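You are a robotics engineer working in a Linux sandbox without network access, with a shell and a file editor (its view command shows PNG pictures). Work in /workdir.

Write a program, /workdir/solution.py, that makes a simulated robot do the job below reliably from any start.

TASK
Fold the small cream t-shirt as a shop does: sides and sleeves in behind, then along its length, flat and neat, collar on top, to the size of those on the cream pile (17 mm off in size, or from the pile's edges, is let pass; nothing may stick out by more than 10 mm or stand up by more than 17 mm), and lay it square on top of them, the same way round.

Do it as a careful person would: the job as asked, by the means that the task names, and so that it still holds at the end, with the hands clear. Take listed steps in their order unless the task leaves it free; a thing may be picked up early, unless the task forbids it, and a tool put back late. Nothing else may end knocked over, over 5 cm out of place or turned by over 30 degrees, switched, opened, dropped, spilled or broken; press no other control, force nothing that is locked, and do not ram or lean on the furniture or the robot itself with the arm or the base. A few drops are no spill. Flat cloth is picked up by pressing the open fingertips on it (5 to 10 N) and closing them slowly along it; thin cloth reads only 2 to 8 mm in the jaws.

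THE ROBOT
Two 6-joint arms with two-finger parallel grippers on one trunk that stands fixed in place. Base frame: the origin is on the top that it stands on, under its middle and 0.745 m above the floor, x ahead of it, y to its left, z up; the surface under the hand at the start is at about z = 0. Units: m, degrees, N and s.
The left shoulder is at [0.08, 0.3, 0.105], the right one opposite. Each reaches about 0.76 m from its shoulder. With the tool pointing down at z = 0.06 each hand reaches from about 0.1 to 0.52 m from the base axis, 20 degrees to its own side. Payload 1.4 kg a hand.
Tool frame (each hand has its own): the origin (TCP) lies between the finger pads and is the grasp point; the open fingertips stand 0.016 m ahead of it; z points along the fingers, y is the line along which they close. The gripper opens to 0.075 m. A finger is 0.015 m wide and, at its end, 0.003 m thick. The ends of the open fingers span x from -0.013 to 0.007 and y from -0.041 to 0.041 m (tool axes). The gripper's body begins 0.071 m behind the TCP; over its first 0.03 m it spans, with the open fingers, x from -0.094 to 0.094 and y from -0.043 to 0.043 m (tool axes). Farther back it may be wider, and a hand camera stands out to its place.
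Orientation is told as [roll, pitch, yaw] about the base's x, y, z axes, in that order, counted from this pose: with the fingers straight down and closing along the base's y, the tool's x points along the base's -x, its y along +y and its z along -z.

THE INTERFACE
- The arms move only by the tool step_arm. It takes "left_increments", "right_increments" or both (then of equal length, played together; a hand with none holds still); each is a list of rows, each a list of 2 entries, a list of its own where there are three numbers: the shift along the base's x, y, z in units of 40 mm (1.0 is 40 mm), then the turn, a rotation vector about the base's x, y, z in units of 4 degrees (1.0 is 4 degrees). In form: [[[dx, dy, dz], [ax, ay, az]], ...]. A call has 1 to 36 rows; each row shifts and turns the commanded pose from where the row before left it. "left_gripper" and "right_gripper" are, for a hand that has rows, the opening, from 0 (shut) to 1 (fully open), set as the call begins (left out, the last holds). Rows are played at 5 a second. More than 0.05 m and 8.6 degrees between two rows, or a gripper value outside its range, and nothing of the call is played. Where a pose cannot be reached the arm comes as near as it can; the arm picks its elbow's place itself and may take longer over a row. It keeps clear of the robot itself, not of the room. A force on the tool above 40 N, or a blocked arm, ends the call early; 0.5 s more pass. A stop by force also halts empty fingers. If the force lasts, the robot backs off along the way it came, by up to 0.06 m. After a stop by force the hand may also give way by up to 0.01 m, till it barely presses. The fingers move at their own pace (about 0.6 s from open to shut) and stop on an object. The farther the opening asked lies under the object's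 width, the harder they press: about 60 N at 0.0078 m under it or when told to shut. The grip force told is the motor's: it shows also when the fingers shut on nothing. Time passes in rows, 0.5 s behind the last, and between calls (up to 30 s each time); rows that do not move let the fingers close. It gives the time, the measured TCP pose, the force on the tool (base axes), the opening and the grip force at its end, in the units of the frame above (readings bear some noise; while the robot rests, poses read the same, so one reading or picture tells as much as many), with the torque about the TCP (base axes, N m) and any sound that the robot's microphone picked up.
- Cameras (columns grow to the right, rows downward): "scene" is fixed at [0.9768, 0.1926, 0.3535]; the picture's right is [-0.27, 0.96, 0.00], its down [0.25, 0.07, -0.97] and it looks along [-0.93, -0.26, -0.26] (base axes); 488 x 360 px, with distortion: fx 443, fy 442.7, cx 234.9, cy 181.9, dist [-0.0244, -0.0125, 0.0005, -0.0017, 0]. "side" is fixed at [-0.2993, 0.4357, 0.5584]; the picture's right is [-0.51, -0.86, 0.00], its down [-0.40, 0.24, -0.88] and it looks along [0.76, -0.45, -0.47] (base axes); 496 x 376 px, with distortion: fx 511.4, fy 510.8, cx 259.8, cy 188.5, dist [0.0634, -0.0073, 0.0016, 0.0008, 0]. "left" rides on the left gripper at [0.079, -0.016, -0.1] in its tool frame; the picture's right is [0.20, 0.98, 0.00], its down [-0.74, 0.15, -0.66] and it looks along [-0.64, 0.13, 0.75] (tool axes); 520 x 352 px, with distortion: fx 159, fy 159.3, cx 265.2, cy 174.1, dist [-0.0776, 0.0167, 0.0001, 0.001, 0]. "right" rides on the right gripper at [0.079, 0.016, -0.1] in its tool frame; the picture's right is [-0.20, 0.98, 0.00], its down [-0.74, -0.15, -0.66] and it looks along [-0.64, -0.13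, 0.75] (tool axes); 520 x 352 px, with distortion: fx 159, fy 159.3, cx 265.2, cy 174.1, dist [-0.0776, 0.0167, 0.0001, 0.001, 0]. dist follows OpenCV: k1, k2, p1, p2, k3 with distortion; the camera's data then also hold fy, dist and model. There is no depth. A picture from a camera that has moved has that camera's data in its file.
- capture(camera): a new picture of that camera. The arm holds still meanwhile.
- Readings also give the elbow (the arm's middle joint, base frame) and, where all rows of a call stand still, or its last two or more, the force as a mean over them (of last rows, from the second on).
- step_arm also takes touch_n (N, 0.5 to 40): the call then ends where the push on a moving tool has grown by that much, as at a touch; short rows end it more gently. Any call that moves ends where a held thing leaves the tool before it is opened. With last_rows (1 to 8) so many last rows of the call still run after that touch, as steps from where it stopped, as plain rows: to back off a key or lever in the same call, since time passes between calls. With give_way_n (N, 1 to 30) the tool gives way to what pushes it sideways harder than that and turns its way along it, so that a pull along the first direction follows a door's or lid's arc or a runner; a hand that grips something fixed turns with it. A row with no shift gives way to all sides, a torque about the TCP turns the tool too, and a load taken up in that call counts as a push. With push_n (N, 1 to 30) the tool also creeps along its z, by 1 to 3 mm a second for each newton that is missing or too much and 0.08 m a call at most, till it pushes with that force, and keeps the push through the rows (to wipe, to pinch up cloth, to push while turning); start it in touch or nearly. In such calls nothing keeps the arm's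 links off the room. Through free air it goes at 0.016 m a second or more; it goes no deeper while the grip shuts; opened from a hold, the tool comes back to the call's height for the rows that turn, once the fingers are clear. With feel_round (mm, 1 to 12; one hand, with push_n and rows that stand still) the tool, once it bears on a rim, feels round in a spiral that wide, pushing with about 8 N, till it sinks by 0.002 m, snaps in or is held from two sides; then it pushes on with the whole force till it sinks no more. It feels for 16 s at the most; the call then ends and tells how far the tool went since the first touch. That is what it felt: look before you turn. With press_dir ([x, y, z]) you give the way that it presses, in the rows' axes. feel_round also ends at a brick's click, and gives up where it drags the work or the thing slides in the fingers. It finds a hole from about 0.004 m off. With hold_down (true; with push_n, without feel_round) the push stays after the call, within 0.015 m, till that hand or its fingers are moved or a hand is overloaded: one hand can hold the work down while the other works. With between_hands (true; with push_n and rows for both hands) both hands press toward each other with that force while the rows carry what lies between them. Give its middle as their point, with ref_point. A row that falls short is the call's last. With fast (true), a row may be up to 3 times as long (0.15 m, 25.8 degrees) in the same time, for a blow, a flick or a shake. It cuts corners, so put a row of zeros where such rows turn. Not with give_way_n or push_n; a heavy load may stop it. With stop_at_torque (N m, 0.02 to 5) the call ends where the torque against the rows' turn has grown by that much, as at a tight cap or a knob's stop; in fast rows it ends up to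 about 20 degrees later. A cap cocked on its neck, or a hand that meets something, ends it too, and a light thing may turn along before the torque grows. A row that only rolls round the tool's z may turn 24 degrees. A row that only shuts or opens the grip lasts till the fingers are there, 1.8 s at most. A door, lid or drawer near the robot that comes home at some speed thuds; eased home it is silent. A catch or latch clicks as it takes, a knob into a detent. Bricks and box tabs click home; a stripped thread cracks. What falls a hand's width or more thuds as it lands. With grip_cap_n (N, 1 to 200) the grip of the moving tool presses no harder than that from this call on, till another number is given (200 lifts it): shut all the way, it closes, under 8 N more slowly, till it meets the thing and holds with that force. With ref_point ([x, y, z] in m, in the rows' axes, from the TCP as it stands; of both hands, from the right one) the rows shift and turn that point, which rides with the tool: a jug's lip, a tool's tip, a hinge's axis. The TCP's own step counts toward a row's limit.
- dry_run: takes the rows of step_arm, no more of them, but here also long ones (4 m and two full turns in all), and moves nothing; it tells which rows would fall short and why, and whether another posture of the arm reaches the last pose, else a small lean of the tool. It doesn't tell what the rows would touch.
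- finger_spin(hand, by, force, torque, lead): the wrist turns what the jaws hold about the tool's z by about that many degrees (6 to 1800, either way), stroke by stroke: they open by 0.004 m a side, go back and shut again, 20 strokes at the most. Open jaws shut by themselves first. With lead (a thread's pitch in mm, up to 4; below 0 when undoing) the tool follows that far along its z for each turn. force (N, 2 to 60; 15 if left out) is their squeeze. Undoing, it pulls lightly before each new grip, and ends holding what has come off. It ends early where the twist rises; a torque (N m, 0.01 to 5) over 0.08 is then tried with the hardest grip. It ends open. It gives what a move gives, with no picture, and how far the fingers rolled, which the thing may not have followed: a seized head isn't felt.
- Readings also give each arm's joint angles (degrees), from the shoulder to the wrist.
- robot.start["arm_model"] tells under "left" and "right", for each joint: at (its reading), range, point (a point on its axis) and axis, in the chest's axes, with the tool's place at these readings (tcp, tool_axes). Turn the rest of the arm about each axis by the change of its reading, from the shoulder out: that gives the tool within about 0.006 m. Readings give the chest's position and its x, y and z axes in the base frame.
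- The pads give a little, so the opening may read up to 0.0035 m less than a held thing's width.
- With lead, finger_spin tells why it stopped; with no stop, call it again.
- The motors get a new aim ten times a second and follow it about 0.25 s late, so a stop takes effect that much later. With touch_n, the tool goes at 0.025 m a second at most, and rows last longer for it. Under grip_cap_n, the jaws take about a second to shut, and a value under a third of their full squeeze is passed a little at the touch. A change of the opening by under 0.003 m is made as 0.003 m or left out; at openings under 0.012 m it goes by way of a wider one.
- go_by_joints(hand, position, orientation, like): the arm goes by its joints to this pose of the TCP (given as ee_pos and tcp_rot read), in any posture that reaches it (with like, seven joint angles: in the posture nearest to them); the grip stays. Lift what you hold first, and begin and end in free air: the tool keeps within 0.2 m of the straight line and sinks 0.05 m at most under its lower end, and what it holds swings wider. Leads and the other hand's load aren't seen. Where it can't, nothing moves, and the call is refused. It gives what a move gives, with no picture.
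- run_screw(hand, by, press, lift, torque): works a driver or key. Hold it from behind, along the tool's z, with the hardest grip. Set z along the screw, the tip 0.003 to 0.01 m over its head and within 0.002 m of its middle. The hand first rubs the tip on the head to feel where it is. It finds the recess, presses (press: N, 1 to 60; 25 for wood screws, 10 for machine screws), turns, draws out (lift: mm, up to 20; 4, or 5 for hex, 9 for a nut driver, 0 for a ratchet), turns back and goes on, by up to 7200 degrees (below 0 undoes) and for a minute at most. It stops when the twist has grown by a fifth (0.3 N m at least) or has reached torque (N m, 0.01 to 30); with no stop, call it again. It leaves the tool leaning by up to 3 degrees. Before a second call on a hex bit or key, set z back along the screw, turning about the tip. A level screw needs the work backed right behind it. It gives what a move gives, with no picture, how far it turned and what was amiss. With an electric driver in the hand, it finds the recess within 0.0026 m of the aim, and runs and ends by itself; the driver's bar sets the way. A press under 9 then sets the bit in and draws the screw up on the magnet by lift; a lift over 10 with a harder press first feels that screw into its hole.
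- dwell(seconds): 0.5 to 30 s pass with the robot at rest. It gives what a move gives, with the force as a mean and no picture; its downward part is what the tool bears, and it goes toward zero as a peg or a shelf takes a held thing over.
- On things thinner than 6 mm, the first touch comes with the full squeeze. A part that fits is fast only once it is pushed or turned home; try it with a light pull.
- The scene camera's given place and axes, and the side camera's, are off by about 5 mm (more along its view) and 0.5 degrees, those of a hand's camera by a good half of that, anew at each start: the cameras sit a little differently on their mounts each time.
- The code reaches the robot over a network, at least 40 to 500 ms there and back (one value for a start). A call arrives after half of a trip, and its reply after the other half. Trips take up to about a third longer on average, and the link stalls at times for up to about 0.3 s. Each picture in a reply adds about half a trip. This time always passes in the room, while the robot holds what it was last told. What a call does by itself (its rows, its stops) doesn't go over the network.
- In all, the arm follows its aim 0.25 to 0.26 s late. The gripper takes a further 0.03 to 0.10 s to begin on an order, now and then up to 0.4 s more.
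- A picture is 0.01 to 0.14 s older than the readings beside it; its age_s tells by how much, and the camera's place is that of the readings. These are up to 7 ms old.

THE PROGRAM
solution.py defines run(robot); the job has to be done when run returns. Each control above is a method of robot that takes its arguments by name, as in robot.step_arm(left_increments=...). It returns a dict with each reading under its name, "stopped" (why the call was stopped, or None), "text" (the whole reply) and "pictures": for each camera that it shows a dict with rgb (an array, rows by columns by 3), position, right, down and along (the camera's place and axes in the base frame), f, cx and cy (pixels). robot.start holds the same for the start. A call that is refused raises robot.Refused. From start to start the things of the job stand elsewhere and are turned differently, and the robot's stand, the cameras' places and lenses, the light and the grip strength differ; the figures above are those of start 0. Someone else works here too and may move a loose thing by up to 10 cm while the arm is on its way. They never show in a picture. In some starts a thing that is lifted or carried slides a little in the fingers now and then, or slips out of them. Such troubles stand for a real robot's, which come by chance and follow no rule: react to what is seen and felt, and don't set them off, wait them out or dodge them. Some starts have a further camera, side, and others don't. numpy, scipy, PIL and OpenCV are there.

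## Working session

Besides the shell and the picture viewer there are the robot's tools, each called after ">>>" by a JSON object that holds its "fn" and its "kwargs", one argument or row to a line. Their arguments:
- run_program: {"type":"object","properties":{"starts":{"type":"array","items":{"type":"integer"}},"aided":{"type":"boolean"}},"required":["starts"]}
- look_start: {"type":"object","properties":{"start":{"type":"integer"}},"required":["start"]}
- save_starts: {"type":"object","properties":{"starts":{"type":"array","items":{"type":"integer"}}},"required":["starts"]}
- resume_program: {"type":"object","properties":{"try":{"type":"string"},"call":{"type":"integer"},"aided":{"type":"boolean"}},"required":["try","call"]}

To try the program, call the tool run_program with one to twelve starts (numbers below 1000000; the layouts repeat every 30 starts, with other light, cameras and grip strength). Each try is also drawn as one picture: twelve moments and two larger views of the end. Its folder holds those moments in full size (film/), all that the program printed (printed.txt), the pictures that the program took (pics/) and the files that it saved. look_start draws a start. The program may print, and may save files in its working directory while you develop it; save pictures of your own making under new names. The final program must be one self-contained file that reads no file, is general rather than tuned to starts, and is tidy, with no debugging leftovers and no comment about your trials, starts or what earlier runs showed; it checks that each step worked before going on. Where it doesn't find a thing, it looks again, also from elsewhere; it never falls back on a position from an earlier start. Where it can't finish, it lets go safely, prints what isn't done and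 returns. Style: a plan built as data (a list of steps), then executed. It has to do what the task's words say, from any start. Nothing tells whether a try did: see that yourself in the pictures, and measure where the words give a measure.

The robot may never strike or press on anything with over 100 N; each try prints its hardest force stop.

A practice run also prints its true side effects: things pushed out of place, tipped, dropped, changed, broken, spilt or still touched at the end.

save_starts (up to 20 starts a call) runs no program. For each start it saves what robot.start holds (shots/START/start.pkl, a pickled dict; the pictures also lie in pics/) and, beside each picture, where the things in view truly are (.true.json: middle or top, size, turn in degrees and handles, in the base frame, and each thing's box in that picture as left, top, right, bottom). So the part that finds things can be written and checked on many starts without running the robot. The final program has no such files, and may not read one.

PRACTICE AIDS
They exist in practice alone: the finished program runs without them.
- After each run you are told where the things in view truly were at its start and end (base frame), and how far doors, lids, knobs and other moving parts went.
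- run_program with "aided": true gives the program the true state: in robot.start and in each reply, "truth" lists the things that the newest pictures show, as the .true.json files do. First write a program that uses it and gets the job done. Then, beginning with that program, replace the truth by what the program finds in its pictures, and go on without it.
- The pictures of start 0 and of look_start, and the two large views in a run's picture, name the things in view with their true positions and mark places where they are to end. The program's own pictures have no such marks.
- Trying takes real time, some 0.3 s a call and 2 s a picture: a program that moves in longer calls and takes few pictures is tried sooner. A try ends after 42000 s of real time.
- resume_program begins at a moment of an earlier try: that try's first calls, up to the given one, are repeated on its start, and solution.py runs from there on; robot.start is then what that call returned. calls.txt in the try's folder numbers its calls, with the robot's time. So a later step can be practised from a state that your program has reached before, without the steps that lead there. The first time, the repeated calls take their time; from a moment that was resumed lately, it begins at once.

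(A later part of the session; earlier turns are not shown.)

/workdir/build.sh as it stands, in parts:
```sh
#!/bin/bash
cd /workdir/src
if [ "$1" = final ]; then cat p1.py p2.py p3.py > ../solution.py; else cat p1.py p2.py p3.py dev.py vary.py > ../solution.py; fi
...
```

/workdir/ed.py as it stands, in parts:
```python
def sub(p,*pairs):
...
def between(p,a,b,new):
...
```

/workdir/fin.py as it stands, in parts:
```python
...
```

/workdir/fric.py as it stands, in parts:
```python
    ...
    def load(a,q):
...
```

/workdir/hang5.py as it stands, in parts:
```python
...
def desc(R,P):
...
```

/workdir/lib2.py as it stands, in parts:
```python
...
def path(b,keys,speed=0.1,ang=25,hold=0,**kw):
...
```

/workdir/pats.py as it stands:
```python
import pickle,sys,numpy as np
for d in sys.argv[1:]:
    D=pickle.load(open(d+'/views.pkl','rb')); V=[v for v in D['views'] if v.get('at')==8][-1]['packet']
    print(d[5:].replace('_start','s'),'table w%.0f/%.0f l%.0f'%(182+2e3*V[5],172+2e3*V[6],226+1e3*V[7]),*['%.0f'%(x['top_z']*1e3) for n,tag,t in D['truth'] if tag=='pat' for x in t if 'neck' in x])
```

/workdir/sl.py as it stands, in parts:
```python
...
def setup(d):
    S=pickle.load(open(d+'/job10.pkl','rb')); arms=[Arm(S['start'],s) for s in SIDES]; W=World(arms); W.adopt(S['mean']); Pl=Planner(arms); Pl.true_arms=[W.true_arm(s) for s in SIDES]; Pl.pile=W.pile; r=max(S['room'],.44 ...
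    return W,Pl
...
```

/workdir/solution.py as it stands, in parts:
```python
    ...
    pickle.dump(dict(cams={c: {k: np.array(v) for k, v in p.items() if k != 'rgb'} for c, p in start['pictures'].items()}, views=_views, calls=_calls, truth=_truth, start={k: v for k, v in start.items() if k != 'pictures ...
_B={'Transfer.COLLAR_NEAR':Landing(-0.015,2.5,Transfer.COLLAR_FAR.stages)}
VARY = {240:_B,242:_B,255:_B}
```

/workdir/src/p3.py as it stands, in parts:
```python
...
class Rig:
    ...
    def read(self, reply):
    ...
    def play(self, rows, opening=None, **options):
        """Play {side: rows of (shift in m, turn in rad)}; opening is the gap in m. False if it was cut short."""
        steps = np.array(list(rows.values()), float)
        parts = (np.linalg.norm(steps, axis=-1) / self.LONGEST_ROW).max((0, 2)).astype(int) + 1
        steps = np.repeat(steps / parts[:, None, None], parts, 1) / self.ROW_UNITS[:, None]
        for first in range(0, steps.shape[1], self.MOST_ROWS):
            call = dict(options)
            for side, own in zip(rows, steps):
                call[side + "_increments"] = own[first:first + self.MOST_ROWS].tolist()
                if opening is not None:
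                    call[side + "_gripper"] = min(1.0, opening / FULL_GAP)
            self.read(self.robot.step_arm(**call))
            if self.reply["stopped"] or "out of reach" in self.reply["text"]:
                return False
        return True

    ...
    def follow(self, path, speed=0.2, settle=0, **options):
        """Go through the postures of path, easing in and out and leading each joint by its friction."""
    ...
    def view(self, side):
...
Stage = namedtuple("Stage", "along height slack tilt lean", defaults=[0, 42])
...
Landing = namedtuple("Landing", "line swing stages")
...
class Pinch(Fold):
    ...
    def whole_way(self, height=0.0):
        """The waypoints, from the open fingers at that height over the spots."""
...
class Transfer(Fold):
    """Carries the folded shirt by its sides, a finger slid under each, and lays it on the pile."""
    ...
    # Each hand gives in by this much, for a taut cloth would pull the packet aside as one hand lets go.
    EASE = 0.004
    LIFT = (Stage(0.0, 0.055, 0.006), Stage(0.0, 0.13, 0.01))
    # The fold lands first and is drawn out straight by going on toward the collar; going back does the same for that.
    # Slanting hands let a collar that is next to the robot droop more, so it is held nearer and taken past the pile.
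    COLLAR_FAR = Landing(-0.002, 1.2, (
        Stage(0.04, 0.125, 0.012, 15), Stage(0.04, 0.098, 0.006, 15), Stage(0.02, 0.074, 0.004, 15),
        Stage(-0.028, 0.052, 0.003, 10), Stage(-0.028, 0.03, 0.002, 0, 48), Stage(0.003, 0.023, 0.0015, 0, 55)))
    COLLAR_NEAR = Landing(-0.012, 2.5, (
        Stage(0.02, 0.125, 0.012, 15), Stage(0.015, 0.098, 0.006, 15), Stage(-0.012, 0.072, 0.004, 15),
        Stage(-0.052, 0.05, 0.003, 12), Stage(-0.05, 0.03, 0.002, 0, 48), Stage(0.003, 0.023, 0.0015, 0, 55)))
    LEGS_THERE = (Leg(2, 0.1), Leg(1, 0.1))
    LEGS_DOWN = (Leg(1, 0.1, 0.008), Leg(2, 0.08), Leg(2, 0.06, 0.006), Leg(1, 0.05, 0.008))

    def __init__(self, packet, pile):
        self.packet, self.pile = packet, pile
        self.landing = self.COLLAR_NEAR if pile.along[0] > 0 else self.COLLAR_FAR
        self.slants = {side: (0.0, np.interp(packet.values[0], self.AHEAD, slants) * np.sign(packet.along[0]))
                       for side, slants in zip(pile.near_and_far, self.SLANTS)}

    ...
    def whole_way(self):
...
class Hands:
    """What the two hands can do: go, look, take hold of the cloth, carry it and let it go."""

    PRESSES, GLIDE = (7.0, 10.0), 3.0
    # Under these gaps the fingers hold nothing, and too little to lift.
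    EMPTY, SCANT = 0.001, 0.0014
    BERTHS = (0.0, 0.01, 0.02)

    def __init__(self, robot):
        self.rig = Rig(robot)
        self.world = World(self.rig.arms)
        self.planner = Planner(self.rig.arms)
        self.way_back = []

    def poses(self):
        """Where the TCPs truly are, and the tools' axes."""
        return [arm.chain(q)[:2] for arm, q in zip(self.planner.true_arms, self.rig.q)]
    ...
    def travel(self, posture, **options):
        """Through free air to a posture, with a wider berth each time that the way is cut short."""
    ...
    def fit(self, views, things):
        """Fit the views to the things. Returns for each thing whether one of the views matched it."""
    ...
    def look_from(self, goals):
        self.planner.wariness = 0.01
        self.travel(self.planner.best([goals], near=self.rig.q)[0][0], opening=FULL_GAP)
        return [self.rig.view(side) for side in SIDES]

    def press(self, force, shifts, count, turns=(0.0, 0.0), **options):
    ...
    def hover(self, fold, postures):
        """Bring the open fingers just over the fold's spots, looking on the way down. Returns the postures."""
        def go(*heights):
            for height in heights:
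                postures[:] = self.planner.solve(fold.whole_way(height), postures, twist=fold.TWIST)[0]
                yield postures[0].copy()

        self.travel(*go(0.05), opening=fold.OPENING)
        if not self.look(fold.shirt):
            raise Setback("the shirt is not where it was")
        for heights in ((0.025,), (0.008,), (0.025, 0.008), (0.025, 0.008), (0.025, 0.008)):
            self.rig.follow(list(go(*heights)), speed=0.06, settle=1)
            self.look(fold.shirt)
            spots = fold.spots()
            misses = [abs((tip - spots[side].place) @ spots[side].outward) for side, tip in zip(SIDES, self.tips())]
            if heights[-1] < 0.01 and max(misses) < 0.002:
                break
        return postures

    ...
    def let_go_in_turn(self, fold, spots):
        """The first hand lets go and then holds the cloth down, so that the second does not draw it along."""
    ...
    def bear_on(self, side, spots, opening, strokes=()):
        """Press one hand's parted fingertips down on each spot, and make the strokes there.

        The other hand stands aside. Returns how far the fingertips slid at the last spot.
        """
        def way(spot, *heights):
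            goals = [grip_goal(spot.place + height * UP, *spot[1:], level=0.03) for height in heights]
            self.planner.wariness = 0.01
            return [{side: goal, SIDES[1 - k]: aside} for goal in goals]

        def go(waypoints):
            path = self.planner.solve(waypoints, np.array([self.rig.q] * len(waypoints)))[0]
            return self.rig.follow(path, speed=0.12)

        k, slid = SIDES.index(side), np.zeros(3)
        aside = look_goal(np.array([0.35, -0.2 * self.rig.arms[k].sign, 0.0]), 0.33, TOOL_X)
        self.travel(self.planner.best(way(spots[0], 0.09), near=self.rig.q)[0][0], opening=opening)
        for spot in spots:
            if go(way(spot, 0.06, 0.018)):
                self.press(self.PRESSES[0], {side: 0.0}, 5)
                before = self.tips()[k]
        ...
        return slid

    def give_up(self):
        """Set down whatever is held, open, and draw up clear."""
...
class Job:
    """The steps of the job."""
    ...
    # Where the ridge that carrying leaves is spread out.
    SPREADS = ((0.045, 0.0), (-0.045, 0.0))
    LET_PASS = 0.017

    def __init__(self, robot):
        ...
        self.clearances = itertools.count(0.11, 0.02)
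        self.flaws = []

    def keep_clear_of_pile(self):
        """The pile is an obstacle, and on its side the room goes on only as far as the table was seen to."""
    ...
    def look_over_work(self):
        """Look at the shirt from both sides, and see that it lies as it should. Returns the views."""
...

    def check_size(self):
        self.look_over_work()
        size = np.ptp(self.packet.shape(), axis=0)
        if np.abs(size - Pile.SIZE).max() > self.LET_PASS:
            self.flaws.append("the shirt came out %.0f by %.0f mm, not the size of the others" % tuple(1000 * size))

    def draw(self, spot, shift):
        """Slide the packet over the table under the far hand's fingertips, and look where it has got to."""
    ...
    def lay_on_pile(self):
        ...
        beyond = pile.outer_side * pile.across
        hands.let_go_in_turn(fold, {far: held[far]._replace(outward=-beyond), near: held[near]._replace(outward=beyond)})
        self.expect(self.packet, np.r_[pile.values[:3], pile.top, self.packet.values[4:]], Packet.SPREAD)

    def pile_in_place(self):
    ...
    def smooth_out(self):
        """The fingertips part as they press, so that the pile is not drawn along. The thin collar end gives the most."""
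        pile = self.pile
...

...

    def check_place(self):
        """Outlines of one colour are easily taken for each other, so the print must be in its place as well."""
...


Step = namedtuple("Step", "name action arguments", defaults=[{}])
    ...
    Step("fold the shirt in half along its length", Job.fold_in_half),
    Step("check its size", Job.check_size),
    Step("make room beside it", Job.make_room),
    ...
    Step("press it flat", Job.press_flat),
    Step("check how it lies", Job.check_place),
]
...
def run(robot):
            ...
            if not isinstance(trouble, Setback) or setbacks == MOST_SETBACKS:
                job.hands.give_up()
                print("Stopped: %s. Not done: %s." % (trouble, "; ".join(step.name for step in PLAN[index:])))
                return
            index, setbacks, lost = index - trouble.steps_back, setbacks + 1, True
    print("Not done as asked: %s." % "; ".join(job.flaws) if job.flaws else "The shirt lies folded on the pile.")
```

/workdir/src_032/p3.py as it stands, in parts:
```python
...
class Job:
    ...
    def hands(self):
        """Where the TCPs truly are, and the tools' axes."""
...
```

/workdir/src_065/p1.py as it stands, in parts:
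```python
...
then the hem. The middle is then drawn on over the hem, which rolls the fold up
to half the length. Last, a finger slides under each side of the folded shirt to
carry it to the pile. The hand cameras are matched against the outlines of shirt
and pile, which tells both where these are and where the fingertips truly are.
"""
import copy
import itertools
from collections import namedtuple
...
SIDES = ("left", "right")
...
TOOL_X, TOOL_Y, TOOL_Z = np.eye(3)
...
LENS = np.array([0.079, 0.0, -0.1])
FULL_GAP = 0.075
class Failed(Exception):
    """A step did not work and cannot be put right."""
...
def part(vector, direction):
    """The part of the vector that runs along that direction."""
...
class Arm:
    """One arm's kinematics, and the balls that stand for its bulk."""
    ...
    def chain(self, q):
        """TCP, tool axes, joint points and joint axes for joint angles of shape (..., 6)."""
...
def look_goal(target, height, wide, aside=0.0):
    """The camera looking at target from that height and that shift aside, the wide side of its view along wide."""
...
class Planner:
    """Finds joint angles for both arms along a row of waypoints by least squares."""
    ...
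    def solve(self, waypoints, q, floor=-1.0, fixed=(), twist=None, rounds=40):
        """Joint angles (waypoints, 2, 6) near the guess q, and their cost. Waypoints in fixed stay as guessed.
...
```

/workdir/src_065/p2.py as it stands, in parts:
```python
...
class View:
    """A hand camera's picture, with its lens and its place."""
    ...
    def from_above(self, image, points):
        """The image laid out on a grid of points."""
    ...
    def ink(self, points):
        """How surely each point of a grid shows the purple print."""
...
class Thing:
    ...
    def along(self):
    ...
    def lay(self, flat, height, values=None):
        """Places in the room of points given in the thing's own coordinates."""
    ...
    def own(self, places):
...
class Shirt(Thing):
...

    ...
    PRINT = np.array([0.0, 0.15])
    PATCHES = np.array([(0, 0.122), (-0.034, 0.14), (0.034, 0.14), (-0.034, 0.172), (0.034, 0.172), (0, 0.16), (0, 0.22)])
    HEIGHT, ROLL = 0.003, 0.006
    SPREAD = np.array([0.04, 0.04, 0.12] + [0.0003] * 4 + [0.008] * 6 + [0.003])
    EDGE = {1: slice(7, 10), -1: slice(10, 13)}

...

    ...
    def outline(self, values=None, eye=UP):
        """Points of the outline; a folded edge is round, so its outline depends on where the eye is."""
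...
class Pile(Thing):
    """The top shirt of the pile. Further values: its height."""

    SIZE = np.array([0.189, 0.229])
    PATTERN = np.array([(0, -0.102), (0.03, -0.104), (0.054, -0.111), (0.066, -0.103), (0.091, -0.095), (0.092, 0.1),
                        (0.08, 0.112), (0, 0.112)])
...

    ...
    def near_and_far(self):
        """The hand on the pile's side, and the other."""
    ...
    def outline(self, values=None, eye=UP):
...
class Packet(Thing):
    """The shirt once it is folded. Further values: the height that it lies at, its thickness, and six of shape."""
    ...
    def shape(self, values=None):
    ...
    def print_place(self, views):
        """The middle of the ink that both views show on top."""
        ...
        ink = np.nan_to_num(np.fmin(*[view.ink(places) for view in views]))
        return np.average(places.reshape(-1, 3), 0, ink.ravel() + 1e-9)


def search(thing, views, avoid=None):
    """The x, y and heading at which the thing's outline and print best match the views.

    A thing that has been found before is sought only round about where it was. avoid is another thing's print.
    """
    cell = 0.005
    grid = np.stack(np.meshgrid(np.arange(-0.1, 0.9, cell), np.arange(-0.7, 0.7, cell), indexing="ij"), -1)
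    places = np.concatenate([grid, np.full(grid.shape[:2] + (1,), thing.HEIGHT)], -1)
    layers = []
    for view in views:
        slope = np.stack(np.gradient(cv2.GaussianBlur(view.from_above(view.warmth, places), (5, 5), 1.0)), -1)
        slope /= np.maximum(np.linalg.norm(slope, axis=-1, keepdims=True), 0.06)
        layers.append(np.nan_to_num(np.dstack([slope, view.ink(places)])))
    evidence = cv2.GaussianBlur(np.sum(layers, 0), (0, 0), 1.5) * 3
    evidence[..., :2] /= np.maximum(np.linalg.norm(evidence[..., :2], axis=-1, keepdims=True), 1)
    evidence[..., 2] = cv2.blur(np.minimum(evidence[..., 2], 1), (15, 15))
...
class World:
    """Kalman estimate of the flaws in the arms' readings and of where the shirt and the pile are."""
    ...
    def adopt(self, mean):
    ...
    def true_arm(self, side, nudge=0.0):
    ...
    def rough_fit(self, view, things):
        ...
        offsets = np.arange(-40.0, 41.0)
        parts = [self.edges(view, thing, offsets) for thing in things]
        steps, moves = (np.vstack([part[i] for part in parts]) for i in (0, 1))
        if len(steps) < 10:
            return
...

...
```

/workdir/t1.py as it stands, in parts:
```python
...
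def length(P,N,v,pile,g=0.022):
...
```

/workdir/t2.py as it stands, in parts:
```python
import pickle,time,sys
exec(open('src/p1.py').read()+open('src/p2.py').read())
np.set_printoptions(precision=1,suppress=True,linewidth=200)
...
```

```bash
cd /workdir && cat > /tmp/e.py <<'E'
from ed import *
p='src/p3.py'
sub(p,
('''        self.planner.wariness = 0.01
        self.travel(self.planner.best([goals], near=self.rig.q)[0][0], opening=FULL_GAP)
        return [self.rig.view(side) for side in SIDES]
''','''        """A view from each hand that has a goal; a hand without one stands aside."""
        self.planner.wariness = 0.01
        self.travel(self.planner.best([{**self.ASIDE, **goals}], near=self.rig.q)[0][0], opening=FULL_GAP)
        return [self.rig.view(side) for side in SIDES if side in goals]
'''),
('''    BERTHS = (0.0, 0.01, 0.02)
''','''    BERTHS = (0.0, 0.01, 0.02)
    ASIDE = {side: look_goal(np.array([0.35, y, 0.0]), 0.33, TOOL_X) for side, y in zip(SIDES, (0.2, -0.2))}
'''),
('''[{side: goal, SIDES[1 - k]: aside} for goal in goals]''','''[{**self.ASIDE, side: goal} for goal in goals]'''),
('''        aside = look_goal(np.array([0.35, -0.2 * self.rig.arms[k].sign, 0.0]), 0.33, TOOL_X)
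''',''),
('''        def go(*heights):
            for height in heights:
                postures[:] = self.planner.solve(fold.whole_way(height), postures, twist=fold.TWIST)[0]
                yield postures[0].copy()

        self.travel(*go(0.05), opening=fold.OPENING)''','''        def above(height):
            postures[:] = self.planner.solve(fold.whole_way(height), postures, twist=fold.TWIST)[0]
            return postures[0].copy()

        self.travel(above(0.05), opening=fold.OPENING)'''),
('self.rig.follow(list(go(*heights)), speed=0.06','self.rig.follow([above(height) for height in heights], speed=0.06'),
('''        parts = (np.linalg.norm(steps, axis=-1) / self.LONGEST_ROW).max((0, 2)).astype(int) + 1
        steps = np.repeat(steps / parts[:, None, None], parts, 1)''','''        pieces = (np.linalg.norm(steps, axis=-1) / self.LONGEST_ROW).max((0, 2)).astype(int) + 1
        steps = np.repeat(steps / pieces[:, None, None], pieces, 1)'''),
('''        hands.let_go_in_turn(fold, {far: held[far]._replace(outward=-beyond), near: held[near]._replace(outward=beyond)})
''','''        hands.let_go_in_turn(fold, {far: held[far]._replace(outward=-beyond),
                                    near: held[near]._replace(outward=beyond)})
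'''),
('''        """The fingertips part as they press, so that the pile is not drawn along. The thin collar end gives the most."""''','''        """The fingertips part as they press, so that the pile is not drawn along."""'''),
('''    SPREADS = ((0.045, 0.0), (-0.045, 0.0))''','''    SPREADS = ((0.045, 0.0), (-0.045, 0.0), (-0.045, 0.045), (0.045, 0.045))'''),
('''    def check_size(self):
        self.look_over_work()
        size = np.ptp(self.packet.shape(), axis=0)
        if np.abs(size - Pile.SIZE).max() > self.LET_PASS:
            self.flaws.append("the shirt came out %.0f by %.0f mm, not the size of the others" % tuple(1000 * size))

''',''),
('Step("check its size", Job.check_size)','Step("check the fold", Job.look_over_work)'),
('Job.check_place','Job.check_result'),
('''        self.flaws = []
''',''),
('''    print("Not done as asked: %s." % "; ".join(job.flaws) if job.flaws else "The shirt lies folded on the pile.")
''',''),
)
between(p,"    def check_place(self):","\n\nStep = ",'''    def check_result(self):
        """Outlines of one colour are easily taken for each other, so the print must be in its place as well."""
        packet, pile, views = self.packet, self.pile, []
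        for shift in np.outer((0.09, -0.09), pile.along):
            views += self.hands.look_from({pile.near_and_far[0]: look_goal(packet.middle, 0.26, pile.along, shift)})
        if not self.hands.fit(views, [packet])[0]:
            raise Failed("the shirt does not lie on the pile as it should")
        size, edges = np.ptp(packet.shape(), axis=0), pile.own(packet.outline())
        stray = pile.own(packet.print_place(views)) - Packet.INK
        errors = {"off in size": np.abs(size - pile.SIZE).max(),
                  "off the pile's edges": np.abs([edges.max(0) - pile.SIZE / 2, edges.min(0) + pile.SIZE / 2, stray]).max(),
                  "thicker than the others": packet.greatest_thickness(views) - pile.THICKNESS}
        verdict = "The shirt lies folded on the pile" if max(errors.values()) <= self.LET_PASS else "Not done as asked"
        print("%s: it is %s." % (verdict, ", ".join("%.0f mm %s" % (1000 * mm, name) for name, mm in errors.items())))
''')
between(p,"    COLLAR_NEAR = ","    LEGS_THERE",'''    COLLAR_NEAR = Landing(-0.013, 2.5, (
        Stage(0.046, 0.125, 0.012, 25), Stage(0.046, 0.098, 0.006, 25), Stage(0.022, 0.074, 0.004, 25),
        Stage(-0.024, 0.052, 0.003, 20), Stage(-0.024, 0.03, 0.002, 10, 48), Stage(0.004, 0.023, 0.0015, 7, 55)))
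''')
p='src/p2.py'
sub(p,
('''    SIZE = np.array([0.189, 0.229])
''','''    SIZE, THICKNESS = np.array([0.189, 0.229]), 0.021
'''),
('''    PATCHES = np.array([(0, 0.122), (-0.034, 0.14), (0.034, 0.14), (-0.034, 0.172), (0.034, 0.172), (0, 0.16), (0, 0.22)])
''','''    PATCHES = np.array([(0, 0.122), (-0.034, 0.14), (0.034, 0.14), (-0.034, 0.172), (0.034, 0.172), (0, 0.16),
                        (0, 0.22)])
'''),
('''        parts = [self.edges(view, thing, offsets) for thing in things]
        steps, moves = (np.vstack([part[i] for part in parts]) for i in (0, 1))
''','''        steps, moves = map(np.vstack, zip(*[self.edges(view, thing, offsets)[:2] for thing in things]))
'''),
('''        return np.average(places.reshape(-1, 3), 0, ink.ravel() + 1e-9)
''','''        return np.average(places.reshape(-1, 3), 0, ink.ravel() + 1e-9)

    def greatest_thickness(self, views):
        """Each place on top lies at the height at which two views agree best on the pattern round it."""
        def pattern(view, height):
            light = view.from_above(view.light, self.lay(grid, self.values[3] + height))
            return np.nan_to_num(light - cv2.GaussianBlur(light, (9, 9), 2.0))

        def agreement(first, second):
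            both, *each = (cv2.GaussianBlur(image, (0, 0), 3.5) for image in (first * second, first ** 2, second ** 2))
            return both / np.sqrt(np.prod(np.add(each, 2e-5), 0))

        grid = np.stack(np.meshgrid(np.arange(-0.07, 0.071, 0.002), np.arange(-0.06, 0.081, 0.002)), -1)
        heights = np.arange(0.0, 0.07, 0.001)
        scores = np.array([agreement(*[pattern(view, height) for view in views]) for height in heights])
        best = scores.max(0)
        return np.percentile(heights[scores.argmax(0)][best >= np.median(best)], 97)
'''))
E
PYTHONPATH=/workdir python /tmp/e.py && cat > src/vary.py <<'E'
_B={'Transfer.COLLAR_NEAR':Landing(-0.011,2.5,(Stage(0.052, 0.125, 0.012, 28), Stage(0.052, 0.1, 0.006, 28), Stage(0.026, 0.076, 0.004, 30),
        Stage(-0.018, 0.052, 0.003, 30), Stage(-0.018, 0.03, 0.002, 22, 48), Stage(0.003, 0.023, 0.0015, 10, 55)))}
VARY = {272:_B,285:_B,299:_B}
E
./build.sh && awk 'length>120{print FILENAME": "FNR}' src/p?.py
cat > /tmp/plan.py <<'E'
import pickle,sys,numpy as np
sys.path.insert(0,'/workdir'); from hang5 import *
exec(open('/workdir/src/vary.py').read())
np.set_printoptions(precision=0,suppress=True,linewidth=200)
for d in sys.argv[1:]:
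    S=pickle.load(open(d+'/job10.pkl','rb')); A=[Arm(S['start'],s) for s in SIDES]; W=World(A); W.adopt(S['mean']); P=Planner(A); P.true_arms=[W.true_arm(s) for s in SIDES]
    J=Job.__new__(Job); J.planner=P; J.pile=W.pile; J.room=S['room']; J.keep_clear_of_pile(); order=[SIDES.index(s) for s in W.pile.near_and_far]; print(d)
    if W.pile.along[0]>0:
      for name,L in (('old',Landing(-.015,2.5,Transfer.COLLAR_FAR.stages)),('C',Transfer.COLLAR_NEAR),('D',_B['Transfer.COLLAR_NEAR'])):
        f=Transfer(W.packet,W.pile); f.landing=L; way=f.whole_way(); q,c=P.best(way,f.TWIST,spins=[0])
        print('  ',name,'%.0f'%c,' || '.join(desc([P.true_arms[h].chain(q[i][h])[1] for h in order],W.pile) for i in (-4,-1)))
    pile=W.pile; k=order[0]; q0=None
    for shift in np.outer((0.09,-0.09),pile.along):
        g=look_goal(pile.lay([0,0],.06),.26,pile.along,shift); P.wariness=.01; q,c=P.best([{**Hands.ASIDE,SIDES[k]:g}],near=q0); q0=q[0]; t,R=P.true_arms[k].chain(q0[k])[:2]
        print('   look %.1f'%c,(t+R@LENS-g.place)*1e3,np.degrees(q0[k]))
E
export OMP_NUM_THREADS=1 OPENBLAS_NUM_THREADS=1; python /tmp/plan.py runs/066_start2[123]? runs/065_start19[0179] runs/065_start208
```

```text
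src/p3.py: 807
runs/066_start210
   old 44 tilt 17 lean 36 sl  5 / tilt 12 lean 57 sl 27 || tilt  3 lean 38 sl 12 / tilt -2 lean 52 sl 33
   C 71 tilt 26 lean 35 sl  5 / tilt 22 lean 62 sl 22 || tilt 10 lean 37 sl  6 / tilt  6 lean 52 sl 28
   D 91 tilt 31 lean 35 sl  6 / tilt 27 lean 66 sl 21 || tilt 14 lean 36 sl  2 / tilt 10 lean 52 sl 24
   look 1.8 [-10.   3.  -8.] [-14.  45.  34.  82.  73.  99.]
   look 0.5 [-0.  1. -3.] [-19.  11.  79.  82.  74.  81.]
runs/066_start212
   old 47 tilt 18 lean 30 sl  0 / tilt 12 lean 53 sl 25 || tilt  3 lean 37 sl 12 / tilt -2 lean 51 sl 32
   C 65 tilt 28 lean 27 sl -4 / tilt 22 lean 55 sl 20 || tilt 10 lean 34 sl  6 / tilt  6 lean 51 sl 27
   D 78 tilt 33 lean 26 sl -4 / tilt 27 lean 56 sl 17 || tilt 15 lean 32 sl  2 / tilt 10 lean 49 sl 24
   look 0.7 [-1.  2. -5.] [-28.  16.  74.  82.  74.  91.]
   look 1.0 [ 5.  1. -7.] [-36. -23. 110.  82.  71.  82.]
runs/066_start222
   old 95 tilt 31 lean  8 sl  5 / tilt 12 lean 54 sl 24 || tilt  9 lean 13 sl 10 / tilt -1 lean 51 sl 33
   C 126 tilt-49 lean  2 sl -1 / tilt 22 lean 54 sl 18 || tilt 15 lean 14 sl  3 / tilt  6 lean 50 sl 28
   D 298 tilt -6 lean  6 sl -2 / tilt 53 lean 22 sl 61 || tilt 19 lean 14 sl -0 / tilt  8 lean 49 sl 26
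   look 0.9 [-2. -2. -5.] [ 12.  23.  65.  82. 106. -94.]
   look 0.7 [ 2. -1. -5.] [ 14. -14. 104.  82. 106. -89.]
runs/066_start225
   old 74 tilt 23 lean 15 sl  4 / tilt 12 lean 57 sl 26 || tilt  7 lean 17 sl 11 / tilt -2 lean 52 sl 32
   C 107 tilt 33 lean 15 sl  4 / tilt 22 lean 59 sl 21 || tilt 15 lean 16 sl  4 / tilt  6 lean 51 sl 28
   D 131 tilt 38 lean 15 sl  4 / tilt 27 lean 62 sl 19 || tilt 19 lean 15 sl -0 / tilt 10 lean 51 sl 24
   look 1.2 [-4. -2. -7.] [  8.  32.  52.  82. 108. -85.]
   look 0.6 [ 1. -2. -6.] [ 17.  -3.  94.  82. 108. -70.]
runs/066_start230
   old 33 tilt 16 lean 48 sl  3 / tilt 12 lean 54 sl 26 || tilt  2 lean 52 sl 12 / tilt -2 lean 51 sl 32
   C 44 tilt 26 lean 43 sl -3 / tilt 22 lean 56 sl 21 || tilt  9 lean 51 sl  7 / tilt  6 lean 51 sl 27
   D 51 tilt 31 lean 42 sl -4 / tilt 27 lean 59 sl 19 || tilt 13 lean 50 sl  3 / tilt 10 lean 50 sl 24
   look 1.2 [-5.  1. -7.] [ -7.  38.  44.  82.  80. 110.]
   look 0.4 [-0.  1. -3.] [ -3.   2.  88.  82.  80. 107.]
runs/066_start239
   old 39 tilt 17 lean 41 sl  2 / tilt 11 lean 61 sl 30 || tilt  2 lean 50 sl 12 / tilt -2 lean 53 sl 33
   C 55 tilt 27 lean 35 sl -5 / tilt 21 lean 68 sl 27 || tilt  9 lean 46 sl  7 / tilt  6 lean 54 sl 28
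   D 67 tilt 32 lean 32 sl -8 / tilt 26 lean 74 sl 27 || tilt 13 lean 43 sl  3 / tilt 10 lean 55 sl 25
   look 0.8 [-3.  1. -5.] [-14.  35.  47.  82.  76. 106.]
   look 0.3 [-0.  0. -1.] [ -9.  -1.  91.  82.  75. 105.]
runs/065_start190
   look 0.9 [ 1.  2. -7.] [ 21.  -5.  98.  82. 107. -63.]
   look 1.4 [-4.  2. -7.] [  9.  29.  58.  82. 106. -80.]
runs/065_start191
   look 0.6 [ 2. -1. -5.] [-30. -11. 101.  82.  76.  86.]
   look 0.9 [-3. -4. -5.] [-26.  25.  61.  82.  76.  95.]
runs/065_start197
   look 1.1 [ 8. -1. -7.] [-20. -44. 120.  82.  80. 106.]
   look 0.5 [ 1. -9. -1.] [-27.  -3.  94.  82.  77. 100.]
runs/065_start199
   look 2.3 [ 15.   0. -15.] [ 57. -28. 116.  82. 118. -52.]
   look 0.7 [ 0.  2. -6.] [ 34.   6.  86.  82. 107. -75.]
runs/065_start208
   look 0.7 [ 4.  0. -6.] [-37. -25. 112.  82.  76.  93.]
   look 1.9 [  1. -27.  -0.] [-30.   6.  85.  78.  78. 110.]
```

```bash
cd /workdir && cat > /tmp/e.py <<'E'
from ed import *
p='src/p3.py'
sub(p,
('''        size, edges = np.ptp(packet.shape(), axis=0), pile.own(packet.outline())
        stray = pile.own(packet.print_place(views)) - Packet.INK
        errors = {"off in size": np.abs(size - pile.SIZE).max(),
                  "off the pile's edges": np.abs([edges.max(0) - pile.SIZE / 2, edges.min(0) + pile.SIZE / 2, stray]).max(),
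''','''        edges, ink = pile.own(packet.outline()), pile.own(packet.print_place(views))
        strays = [edges.max(0) - pile.SIZE / 2, edges.min(0) + pile.SIZE / 2, ink - packet.INK]
        errors = {"off in size": np.abs(np.ptp(packet.shape(), axis=0) - pile.SIZE).max(),
                  "off the pile's edges": np.abs(strays).max(),
'''),
('''                job.hands.give_up()
''','''                with contextlib.suppress(robot.Refused):
                    job.hands.give_up()
'''))
sub('src/p1.py',('import copy\n','import contextlib\nimport copy\n'),
('''to half the length. Last, a finger slides under each side of the folded shirt to
carry it to the pile. The hand cameras are matched against the outlines of shirt
and pile, which tells both where these are and where the fingertips truly are.
''','''to half the length. Last, a finger slides under each side of the folded shirt to
carry it to the pile, where it is smoothed out, pressed flat and measured.

The hand cameras are matched against the outlines of shirt and pile, which tells
both where these are and where the fingertips truly are.
'''))
E
PYTHONPATH=/workdir python /tmp/e.py && ./build.sh && cat > /tmp/t.py <<'E'
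import pickle,sys,numpy as np,time
sys.path.insert(0,'/workdir'); from hang5 import *
def mk(d):
    v=View(d['pic'],d['side'],d['q'],d['tcp'],d['tool'],d['gap']); v.read_place,v.obstacles=d['read_place'],d['obstacles']; return v
for d in sys.argv[1:]:
    S=pickle.load(open(d+'/job11.pkl','rb')); D=pickle.load(open(d+'/views.pkl','rb')); V=[mk(v) for v in D['views'] if v.get('at')==12][-2:]
    class R: start=S['start']
    J=Job(R); J.world.adopt(S['mean']); J.world.cov=S['cov']; J.hands.look_from=lambda g:[V.pop()]; t=time.time(); J.check_result(); print(time.time()-t)
E
export OMP_NUM_THREADS=1 OPENBLAS_NUM_THREADS=1; python /tmp/t.py runs/066_start242 runs/065_start197 runs/066_start222
```

```text
Not done as asked: it is 6 mm off in size, 10 mm off the pile's edges, 19 mm thicker than the others.
0.3290877342224121
The shirt lies folded on the pile: it is 13 mm off in size, 10 mm off the pile's edges, 17 mm thicker than the others.
0.35611772537231445
The shirt lies folded on the pile: it is 5 mm off in size, 9 mm off the pile's edges, -21 mm thicker than the others.
0.3240964412689209
```

>>> {"fn": "run_program", "kwargs": {
  "starts": [270,282,290,272,285,299,273,274],
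  "aided": true
}}

```text
start 270: the program ran to its end; ended at 432 s after 281 calls; force stops 0; side effects: none; picture: runs/067_start270/film.png
truly, at the start (base frame, m): small cream t-shirt middle [0.342, 0.164, 0.002], its own corners (two of the hem, then the upper outer ends) [[0.579, 0.005, 0.002], [0.567, 0.338, 0.002], [0.22, 0.412, 0.003], [0.236, -0.092, 0.003]], the middle of its top edge [0.139, 0.157, 0.002], 100% lying open; folded cream t-shirt middle [0.495, -0.275, 0.031], turned 85.0 degrees; folded cream t-shirt middle [0.497, -0.262, 0.01], turned 82.0 degrees; paper offcut middle [0.42, 0.58, 0.015], its own corners [[0.477, 0.545, 0.015], [0.482, 0.605, 0.015], [0.363, 0.615, 0.015], [0.358, 0.555, 0.015]], 100% lying open; blank watercolour sheet middle [0.405, 0.73, 0.015], its own corners [[0.495, 0.675, 0.015], [0.489, 0.794, 0.015], [0.315, 0.785, 0.015], [0.321, 0.666, 0.015]], 100% lying open
truly, at the end (base frame, m): small cream t-shirt middle [0.522, -0.265, 0.058], its own corners (two of the hem, then the upper outer ends) [[0.493, -0.211, 0.047], [0.507, -0.211, 0.065], [0.462, -0.298, 0.047], [0.449, -0.234, 0.043]], the middle of its top edge [0.389, -0.263, 0.043], 28% lying open; folded cream t-shirt middle [0.496, -0.275, 0.031], turned 85.0 degrees; folded cream t-shirt middle [0.497, -0.262, 0.01], turned 82.0 degrees; paper offcut middle [0.42, 0.58, 0.015], its own corners [[0.477, 0.545, 0.015], [0.482, 0.605, 0.015], [0.363, 0.615, 0.015], [0.358, 0.555, 0.015]], 100% lying open
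truly, parts that move: desk fan vanes turns from 0 (shut) to 180 (open) degrees: 0 at the start, 0 to 0 on the way, 0 at the end
Not done as asked: it is 30 mm off in size, 35 mm off the pile's edges, 46 mm thicker than the others.

start 282: the program ran to its end; ended at 341 s after 249 calls; force stops 0; side effects: none; picture: runs/067_start282/film.png
truly, at the start (base frame, m): small cream t-shirt middle [0.319, 0.065, 0.002], its own corners (two of the hem, then the upper outer ends) [[0.552, -0.1, 0.002], [0.549, 0.233, 0.002], [0.202, 0.316, 0.003], [0.206, -0.188, 0.003]], the middle of its top edge [0.116, 0.064, 0.002], 100% lying open; folded cream t-shirt middle [0.375, -0.373, 0.031], turned 98.0 degrees; folded cream t-shirt middle [0.373, -0.37, 0.01], turned 96.0 degrees; paper offcut middle [0.37, 0.53, 0.015], its own corners [[0.427, 0.495, 0.015], [0.432, 0.555, 0.015], [0.313, 0.565, 0.015], [0.308, 0.505, 0.015]], 100% lying open; blank watercolour sheet middle [0.355, 0.68, 0.015], its own corners [[0.445, 0.625, 0.015], [0.439, 0.744, 0.015], [0.265, 0.735, 0.015], [0.271, 0.616, 0.015]], 100% lying open
truly, at the end (base frame, m): small cream t-shirt middle [0.382, -0.37, 0.053], its own corners (two of the hem, then the upper outer ends) [[0.323, -0.421, 0.05], [0.314, -0.342, 0.052], [0.34, -0.434, 0.057], [0.304, -0.342, 0.056]], the middle of its top edge [0.269, -0.39, 0.043], 28% lying open; folded cream t-shirt middle [0.375, -0.373, 0.031], turned 98.0 degrees; folded cream t-shirt middle [0.373, -0.37, 0.01], turned 96.0 degrees; paper offcut middle [0.37, 0.53, 0.015], its own corners [[0.427, 0.495, 0.015], [0.432, 0.555, 0.015], [0.313, 0.565, 0.015], [0.308, 0.505, 0.015]], 100% lying open
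Not done as asked: it is 13 mm off in size, 10 mm off the pile's edges, 36 mm thicker than the others.

start 290: the program ran to its end; ended at 373 s after 273 calls; force stops 0; side effects: none; picture: runs/067_start290/film.png
truly, at the start (base frame, m): small cream t-shirt middle [0.318, 0.12, 0.002], its own corners (two of the hem, then the upper outer ends) [[0.559, -0.033, 0.002], [0.539, 0.299, 0.002], [0.189, 0.365, 0.003], [0.218, -0.139, 0.003]], the middle of its top edge [0.115, 0.108, 0.002], 100% lying open; folded cream t-shirt middle [0.466, -0.206, 0.031], turned 74.0 degrees; folded cream t-shirt middle [0.471, -0.198, 0.01], turned 71.0 degrees; paper offcut middle [0.42, 0.58, 0.015], its own corners [[0.477, 0.545, 0.015], [0.482, 0.605, 0.015], [0.363, 0.615, 0.015], [0.358, 0.555, 0.015]], 100% lying open; blank watercolour sheet middle [0.405, 0.73, 0.015], its own corners [[0.495, 0.675, 0.015], [0.489, 0.794, 0.015], [0.315, 0.785, 0.015], [0.321, 0.666, 0.015]], 100% lying open
truly, at the end (base frame, m): small cream t-shirt middle [0.473, -0.208, 0.057], its own corners (two of the hem, then the upper outer ends) [[0.417, -0.208, 0.049], [0.437, -0.163, 0.052], [0.389, -0.24, 0.067], [0.433, -0.128, 0.048]], the middle of its top edge [0.364, -0.183, 0.043], 25% lying open; folded cream t-shirt middle [0.467, -0.205, 0.031], turned 74.0 degrees; folded cream t-shirt middle [0.472, -0.197, 0.01], turned 72.0 degrees
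Not done as asked: it is 2 mm off in size, 5 mm off the pile's edges, 48 mm thicker than the others.

start 272: the program ran to its end; ended at 335 s after 253 calls; force stops 0; side effects: none; picture: runs/067_start272/film.png
truly, at the start (base frame, m): small cream t-shirt middle [0.301, 0.078, 0.002], its own corners (two of the hem, then the upper outer ends) [[0.54, -0.078, 0.002], [0.524, 0.255, 0.002], [0.174, 0.324, 0.003], [0.198, -0.18, 0.003]], the middle of its top edge [0.098, 0.068, 0.002], 100% lying open; folded cream t-shirt middle [0.336, -0.307, 0.031], turned 69.0 degrees; folded cream t-shirt middle [0.342, -0.303, 0.01], turned 67.0 degrees; paper offcut middle [0.37, 0.53, 0.015], its own corners [[0.427, 0.495, 0.015], [0.432, 0.555, 0.015], [0.313, 0.565, 0.015], [0.308, 0.505, 0.015]], 100% lying open; blank watercolour sheet middle [0.355, 0.68, 0.015], its own corners [[0.445, 0.625, 0.015], [0.439, 0.744, 0.015], [0.265, 0.735, 0.015], [0.271, 0.616, 0.015]], 100% lying open
truly, at the end (base frame, m): small cream t-shirt middle [0.342, -0.31, 0.055], its own corners (two of the hem, then the upper outer ends) [[0.269, -0.308, 0.049], [0.312, -0.27, 0.057], [0.285, -0.322, 0.055], [0.302, -0.234, 0.057]], the middle of its top edge [0.235, -0.277, 0.044], 26% lying open; folded cream t-shirt middle [0.336, -0.308, 0.031], turned 69.0 degrees; folded cream t-shirt middle [0.342, -0.303, 0.01], turned 67.0 degrees
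Not done as asked: it is 2 mm off in size, 5 mm off the pile's edges, 44 mm thicker than the others.

start 285: the program ran to its end; ended at 347 s after 258 calls; force stops 0; side effects: none; picture: runs/067_start285/film.png
truly, at the start (base frame, m): small cream t-shirt middle [0.297, 0.062, 0.002], its own corners (two of the hem, then the upper outer ends) [[0.529, -0.103, 0.002], [0.528, 0.23, 0.002], [0.181, 0.314, 0.003], [0.184, -0.191, 0.003]], the middle of its top edge [0.094, 0.061, 0.002], 100% lying open; folded cream t-shirt middle [0.403, -0.365, 0.031], turned 84.0 degrees; folded cream t-shirt middle [0.406, -0.351, 0.01], turned 81.0 degrees; paper offcut middle [0.37, 0.53, 0.015], its own corners [[0.427, 0.495, 0.015], [0.432, 0.555, 0.015], [0.313, 0.565, 0.015], [0.308, 0.505, 0.015]], 100% lying open; blank watercolour sheet middle [0.355, 0.68, 0.015], its own corners [[0.445, 0.625, 0.015], [0.439, 0.744, 0.015], [0.265, 0.735, 0.015], [0.271, 0.616, 0.015]], 100% lying open
truly, at the end (base frame, m): small cream t-shirt middle [0.411, -0.366, 0.054], its own corners (two of the hem, then the upper outer ends) [[0.334, -0.394, 0.051], [0.344, -0.311, 0.046], [0.342, -0.409, 0.066], [0.365, -0.3, 0.058]], the middle of its top edge [0.298, -0.344, 0.043], 27% lying open; folded cream t-shirt middle [0.404, -0.365, 0.031], turned 84.0 degrees; folded cream t-shirt middle [0.406, -0.351, 0.01], turned 81.0 degrees; paper offcut middle [0.37, 0.53, 0.015], its own corners [[0.427, 0.495, 0.015], [0.432, 0.555, 0.015], [0.313, 0.565, 0.015], [0.308, 0.505, 0.015]], 100% lying open
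Not done as asked: it is 3 mm off in size, 11 mm off the pile's edges, 47 mm thicker than the others.

start 299: the program ran to its end; ended at 446 s after 273 calls; force stops 0; side effects: none; picture: runs/067_start299/film.png
truly, at the start (base frame, m): small cream t-shirt middle [0.317, 0.123, 0.002], its own corners (two of the hem, then the upper outer ends) [[0.563, -0.021, 0.002], [0.532, 0.31, 0.002], [0.18, 0.364, 0.003], [0.226, -0.138, 0.003]], the middle of its top edge [0.115, 0.105, 0.002], 100% lying open; folded cream t-shirt middle [0.471, -0.245, 0.031], turned 66.0 degrees; folded cream t-shirt middle [0.477, -0.243, 0.01], turned 63.0 degrees; paper offcut middle [0.42, 0.58, 0.015], its own corners [[0.477, 0.545, 0.015], [0.482, 0.605, 0.015], [0.363, 0.615, 0.015], [0.358, 0.555, 0.015]], 100% lying open; blank watercolour sheet middle [0.405, 0.73, 0.015], its own corners [[0.495, 0.675, 0.015], [0.489, 0.794, 0.015], [0.315, 0.785, 0.015], [0.321, 0.666, 0.015]], 100% lying open
truly, at the end (base frame, m): small cream t-shirt middle [0.495, -0.255, 0.055], its own corners (two of the hem, then the upper outer ends) [[0.442, -0.251, 0.051], [0.446, -0.21, 0.045], [0.412, -0.283, 0.053], [0.449, -0.189, 0.049]], the middle of its top edge [0.385, -0.206, 0.043], 28% lying open; folded cream t-shirt middle [0.471, -0.246, 0.031], turned 66.0 degrees; folded cream t-shirt middle [0.477, -0.243, 0.01], turned 63.0 degrees
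Not done as asked: it is 6 mm off in size, 18 mm off the pile's edges, 46 mm thicker than the others.

start 273: the program ran to its end; ended at 434 s after 263 calls; force stops 0; side effects: none; picture: runs/067_start273/film.png
truly, at the start (base frame, m): small cream t-shirt middle [0.425, -0.163, 0.002], its own corners (two of the hem, then the upper outer ends) [[0.185, -0.008, 0.002], [0.202, -0.341, 0.002], [0.552, -0.409, 0.003], [0.527, 0.095, 0.003]], the middle of its top edge [0.628, -0.152, 0.002], 100% lying open; folded cream t-shirt middle [0.288, 0.33, 0.031], turned -74.0 degrees; folded cream t-shirt middle [0.29, 0.327, 0.01], turned -76.0 degrees; paper offcut middle [0.28, -0.58, 0.015], its own corners [[0.223, -0.545, 0.015], [0.218, -0.605, 0.015], [0.337, -0.615, 0.015], [0.342, -0.555, 0.015]], 100% lying open; desk fan middle [0.702, -0.595, 0.215], turned -20.0 degrees
truly, at the end (base frame, m): small cream t-shirt middle [0.28, 0.326, 0.055], its own corners (two of the hem, then the upper outer ends) [[0.323, 0.374, 0.054], [0.305, 0.304, 0.056], [0.323, 0.4, 0.063], [0.357, 0.306, 0.046]], the middle of its top edge [0.39, 0.353, 0.043], 27% lying open; folded cream t-shirt middle [0.288, 0.33, 0.031], turned -74.0 degrees; folded cream t-shirt middle [0.29, 0.327, 0.01], turned -76.0 degrees; paper offcut middle [0.28, -0.58, 0.015], its own corners [[0.223, -0.545, 0.015], [0.218, -0.605, 0.015], [0.337, -0.615, 0.015], [0.342, -0.555, 0.015]], 100% lying open
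Not done as asked: it is 5 mm off in size, 5 mm off the pile's edges, 48 mm thicker than the others.

start 274: the program ran to its end; ended at 445 s after 263 calls; force stops 0; side effects: none; picture: runs/067_start274/film.png
truly, at the start (base frame, m): small cream t-shirt middle [0.378, -0.126, 0.002], its own corners (two of the hem, then the upper outer ends) [[0.175, 0.074, 0.002], [0.124, -0.255, 0.002], [0.452, -0.392, 0.002], [0.53, 0.106, 0.003]], the middle of its top edge [0.579, -0.157, 0.002], 100% lying open; folded cream t-shirt middle [0.349, 0.264, 0.031], turned -83.0 degrees; folded cream t-shirt middle [0.351, 0.26, 0.01], turned -86.0 degrees; paper offcut middle [0.28, -0.58, 0.015], its own corners [[0.223, -0.545, 0.015], [0.218, -0.605, 0.015], [0.337, -0.615, 0.015], [0.342, -0.555, 0.015]], 100% lying open; desk fan middle [0.702, -0.595, 0.215], turned -20.0 degrees
truly, at the end (base frame, m): small cream t-shirt middle [0.333, 0.259, 0.054], its own corners (two of the hem, then the upper outer ends) [[0.369, 0.297, 0.056], [0.402, 0.237, 0.048], [0.382, 0.31, 0.056], [0.41, 0.234, 0.046]], the middle of its top edge [0.454, 0.269, 0.043], 29% lying open; folded cream t-shirt middle [0.349, 0.264, 0.031], turned -83.0 degrees; folded cream t-shirt middle [0.351, 0.26, 0.01], turned -86.0 degrees; paper offcut middle [0.28, -0.58, 0.015], its own corners [[0.223, -0.545, 0.015], [0.218, -0.605, 0.015], [0.337, -0.615, 0.015], [0.342, -0.555, 0.015]], 100% lying open
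The shirt lies folded on the pile: it is 9 mm off in size, 6 mm off the pile's edges, 16 mm thicker than the others.
```

```bash
cd /workdir && export OMP_NUM_THREADS=1 OPENBLAS_NUM_THREADS=1 && python fin.py runs/067_* && python pats.py runs/067_* && grep -h TROUBLE runs/067_*/log.txt; python top.py v/t.jpg 4 400 067s270 067s282 067s290 067s273 067s272 067s285 067s299 067s274
```

```text
067s270 | N0,-111 top99 | N3,-108 top101 mid 12,25 corn -102,-80 60,-90 -54,111 104,99 fit w193/179 l246
067s272 | N-1,-103 top99 | N-7,-105 top80 mid 0,6 corn -88,-79 82,-108 -79,111 88,95 fit w192/167 l227
067s273 | N11,-94 top97 | N6,-104 top77 mid 2,9 corn -93,-93 88,-100 -70,117 89,95 fit w189/160 l230
067s274 | N17,-102 top102 | N8,-105 top77 mid 3,16 corn -91,-85 98,-99 -78,109 85,122 fit w197/171 l231
067s282 | N3,-105 top100 | N-2,-107 top74 mid 2,7 corn -103,-70 88,-107 -70,116 93,99 fit w204/163 l227
067s285 | N7,-103 top97 | N10,-108 top77 mid 0,7 corn -89,-98 102,-90 -89,100 72,112 fit w193/160 l229
067s290 | N1,-97 top95 | N-7,-105 top80 mid -1,7 corn -79,-101 78,-103 -84,96 73,101 fit w188/163 l227
067s299 | N8,-101 top92 | N2,-95 top76 mid 2,26 corn -106,-70 91,-93 -74,128 87,106 fit w196/166 l229
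067s270 table w200/177 l248 98 109 100 92 98 99 97 107 106 101
067s272 table w190/172 l232 98 80 80 80 80 80 80 79 80 80
067s273 table w190/157 l227 95 76 76 77 76 77 77 77 76 77
067s274 table w195/170 l234 101 90 79 79 75 76 76 77 77 77
067s282 table w192/170 l233 98 77 76 76 74 74 74 74 74 74
067s285 table w189/164 l234 95 77 77 77 77 77 77 77 77 77
067s290 table w178/167 l238 94 82 82 82 82 81 80 80 80 80
067s299 table w193/167 l237 88 82 82 77 78 78 76 77 77 76
```

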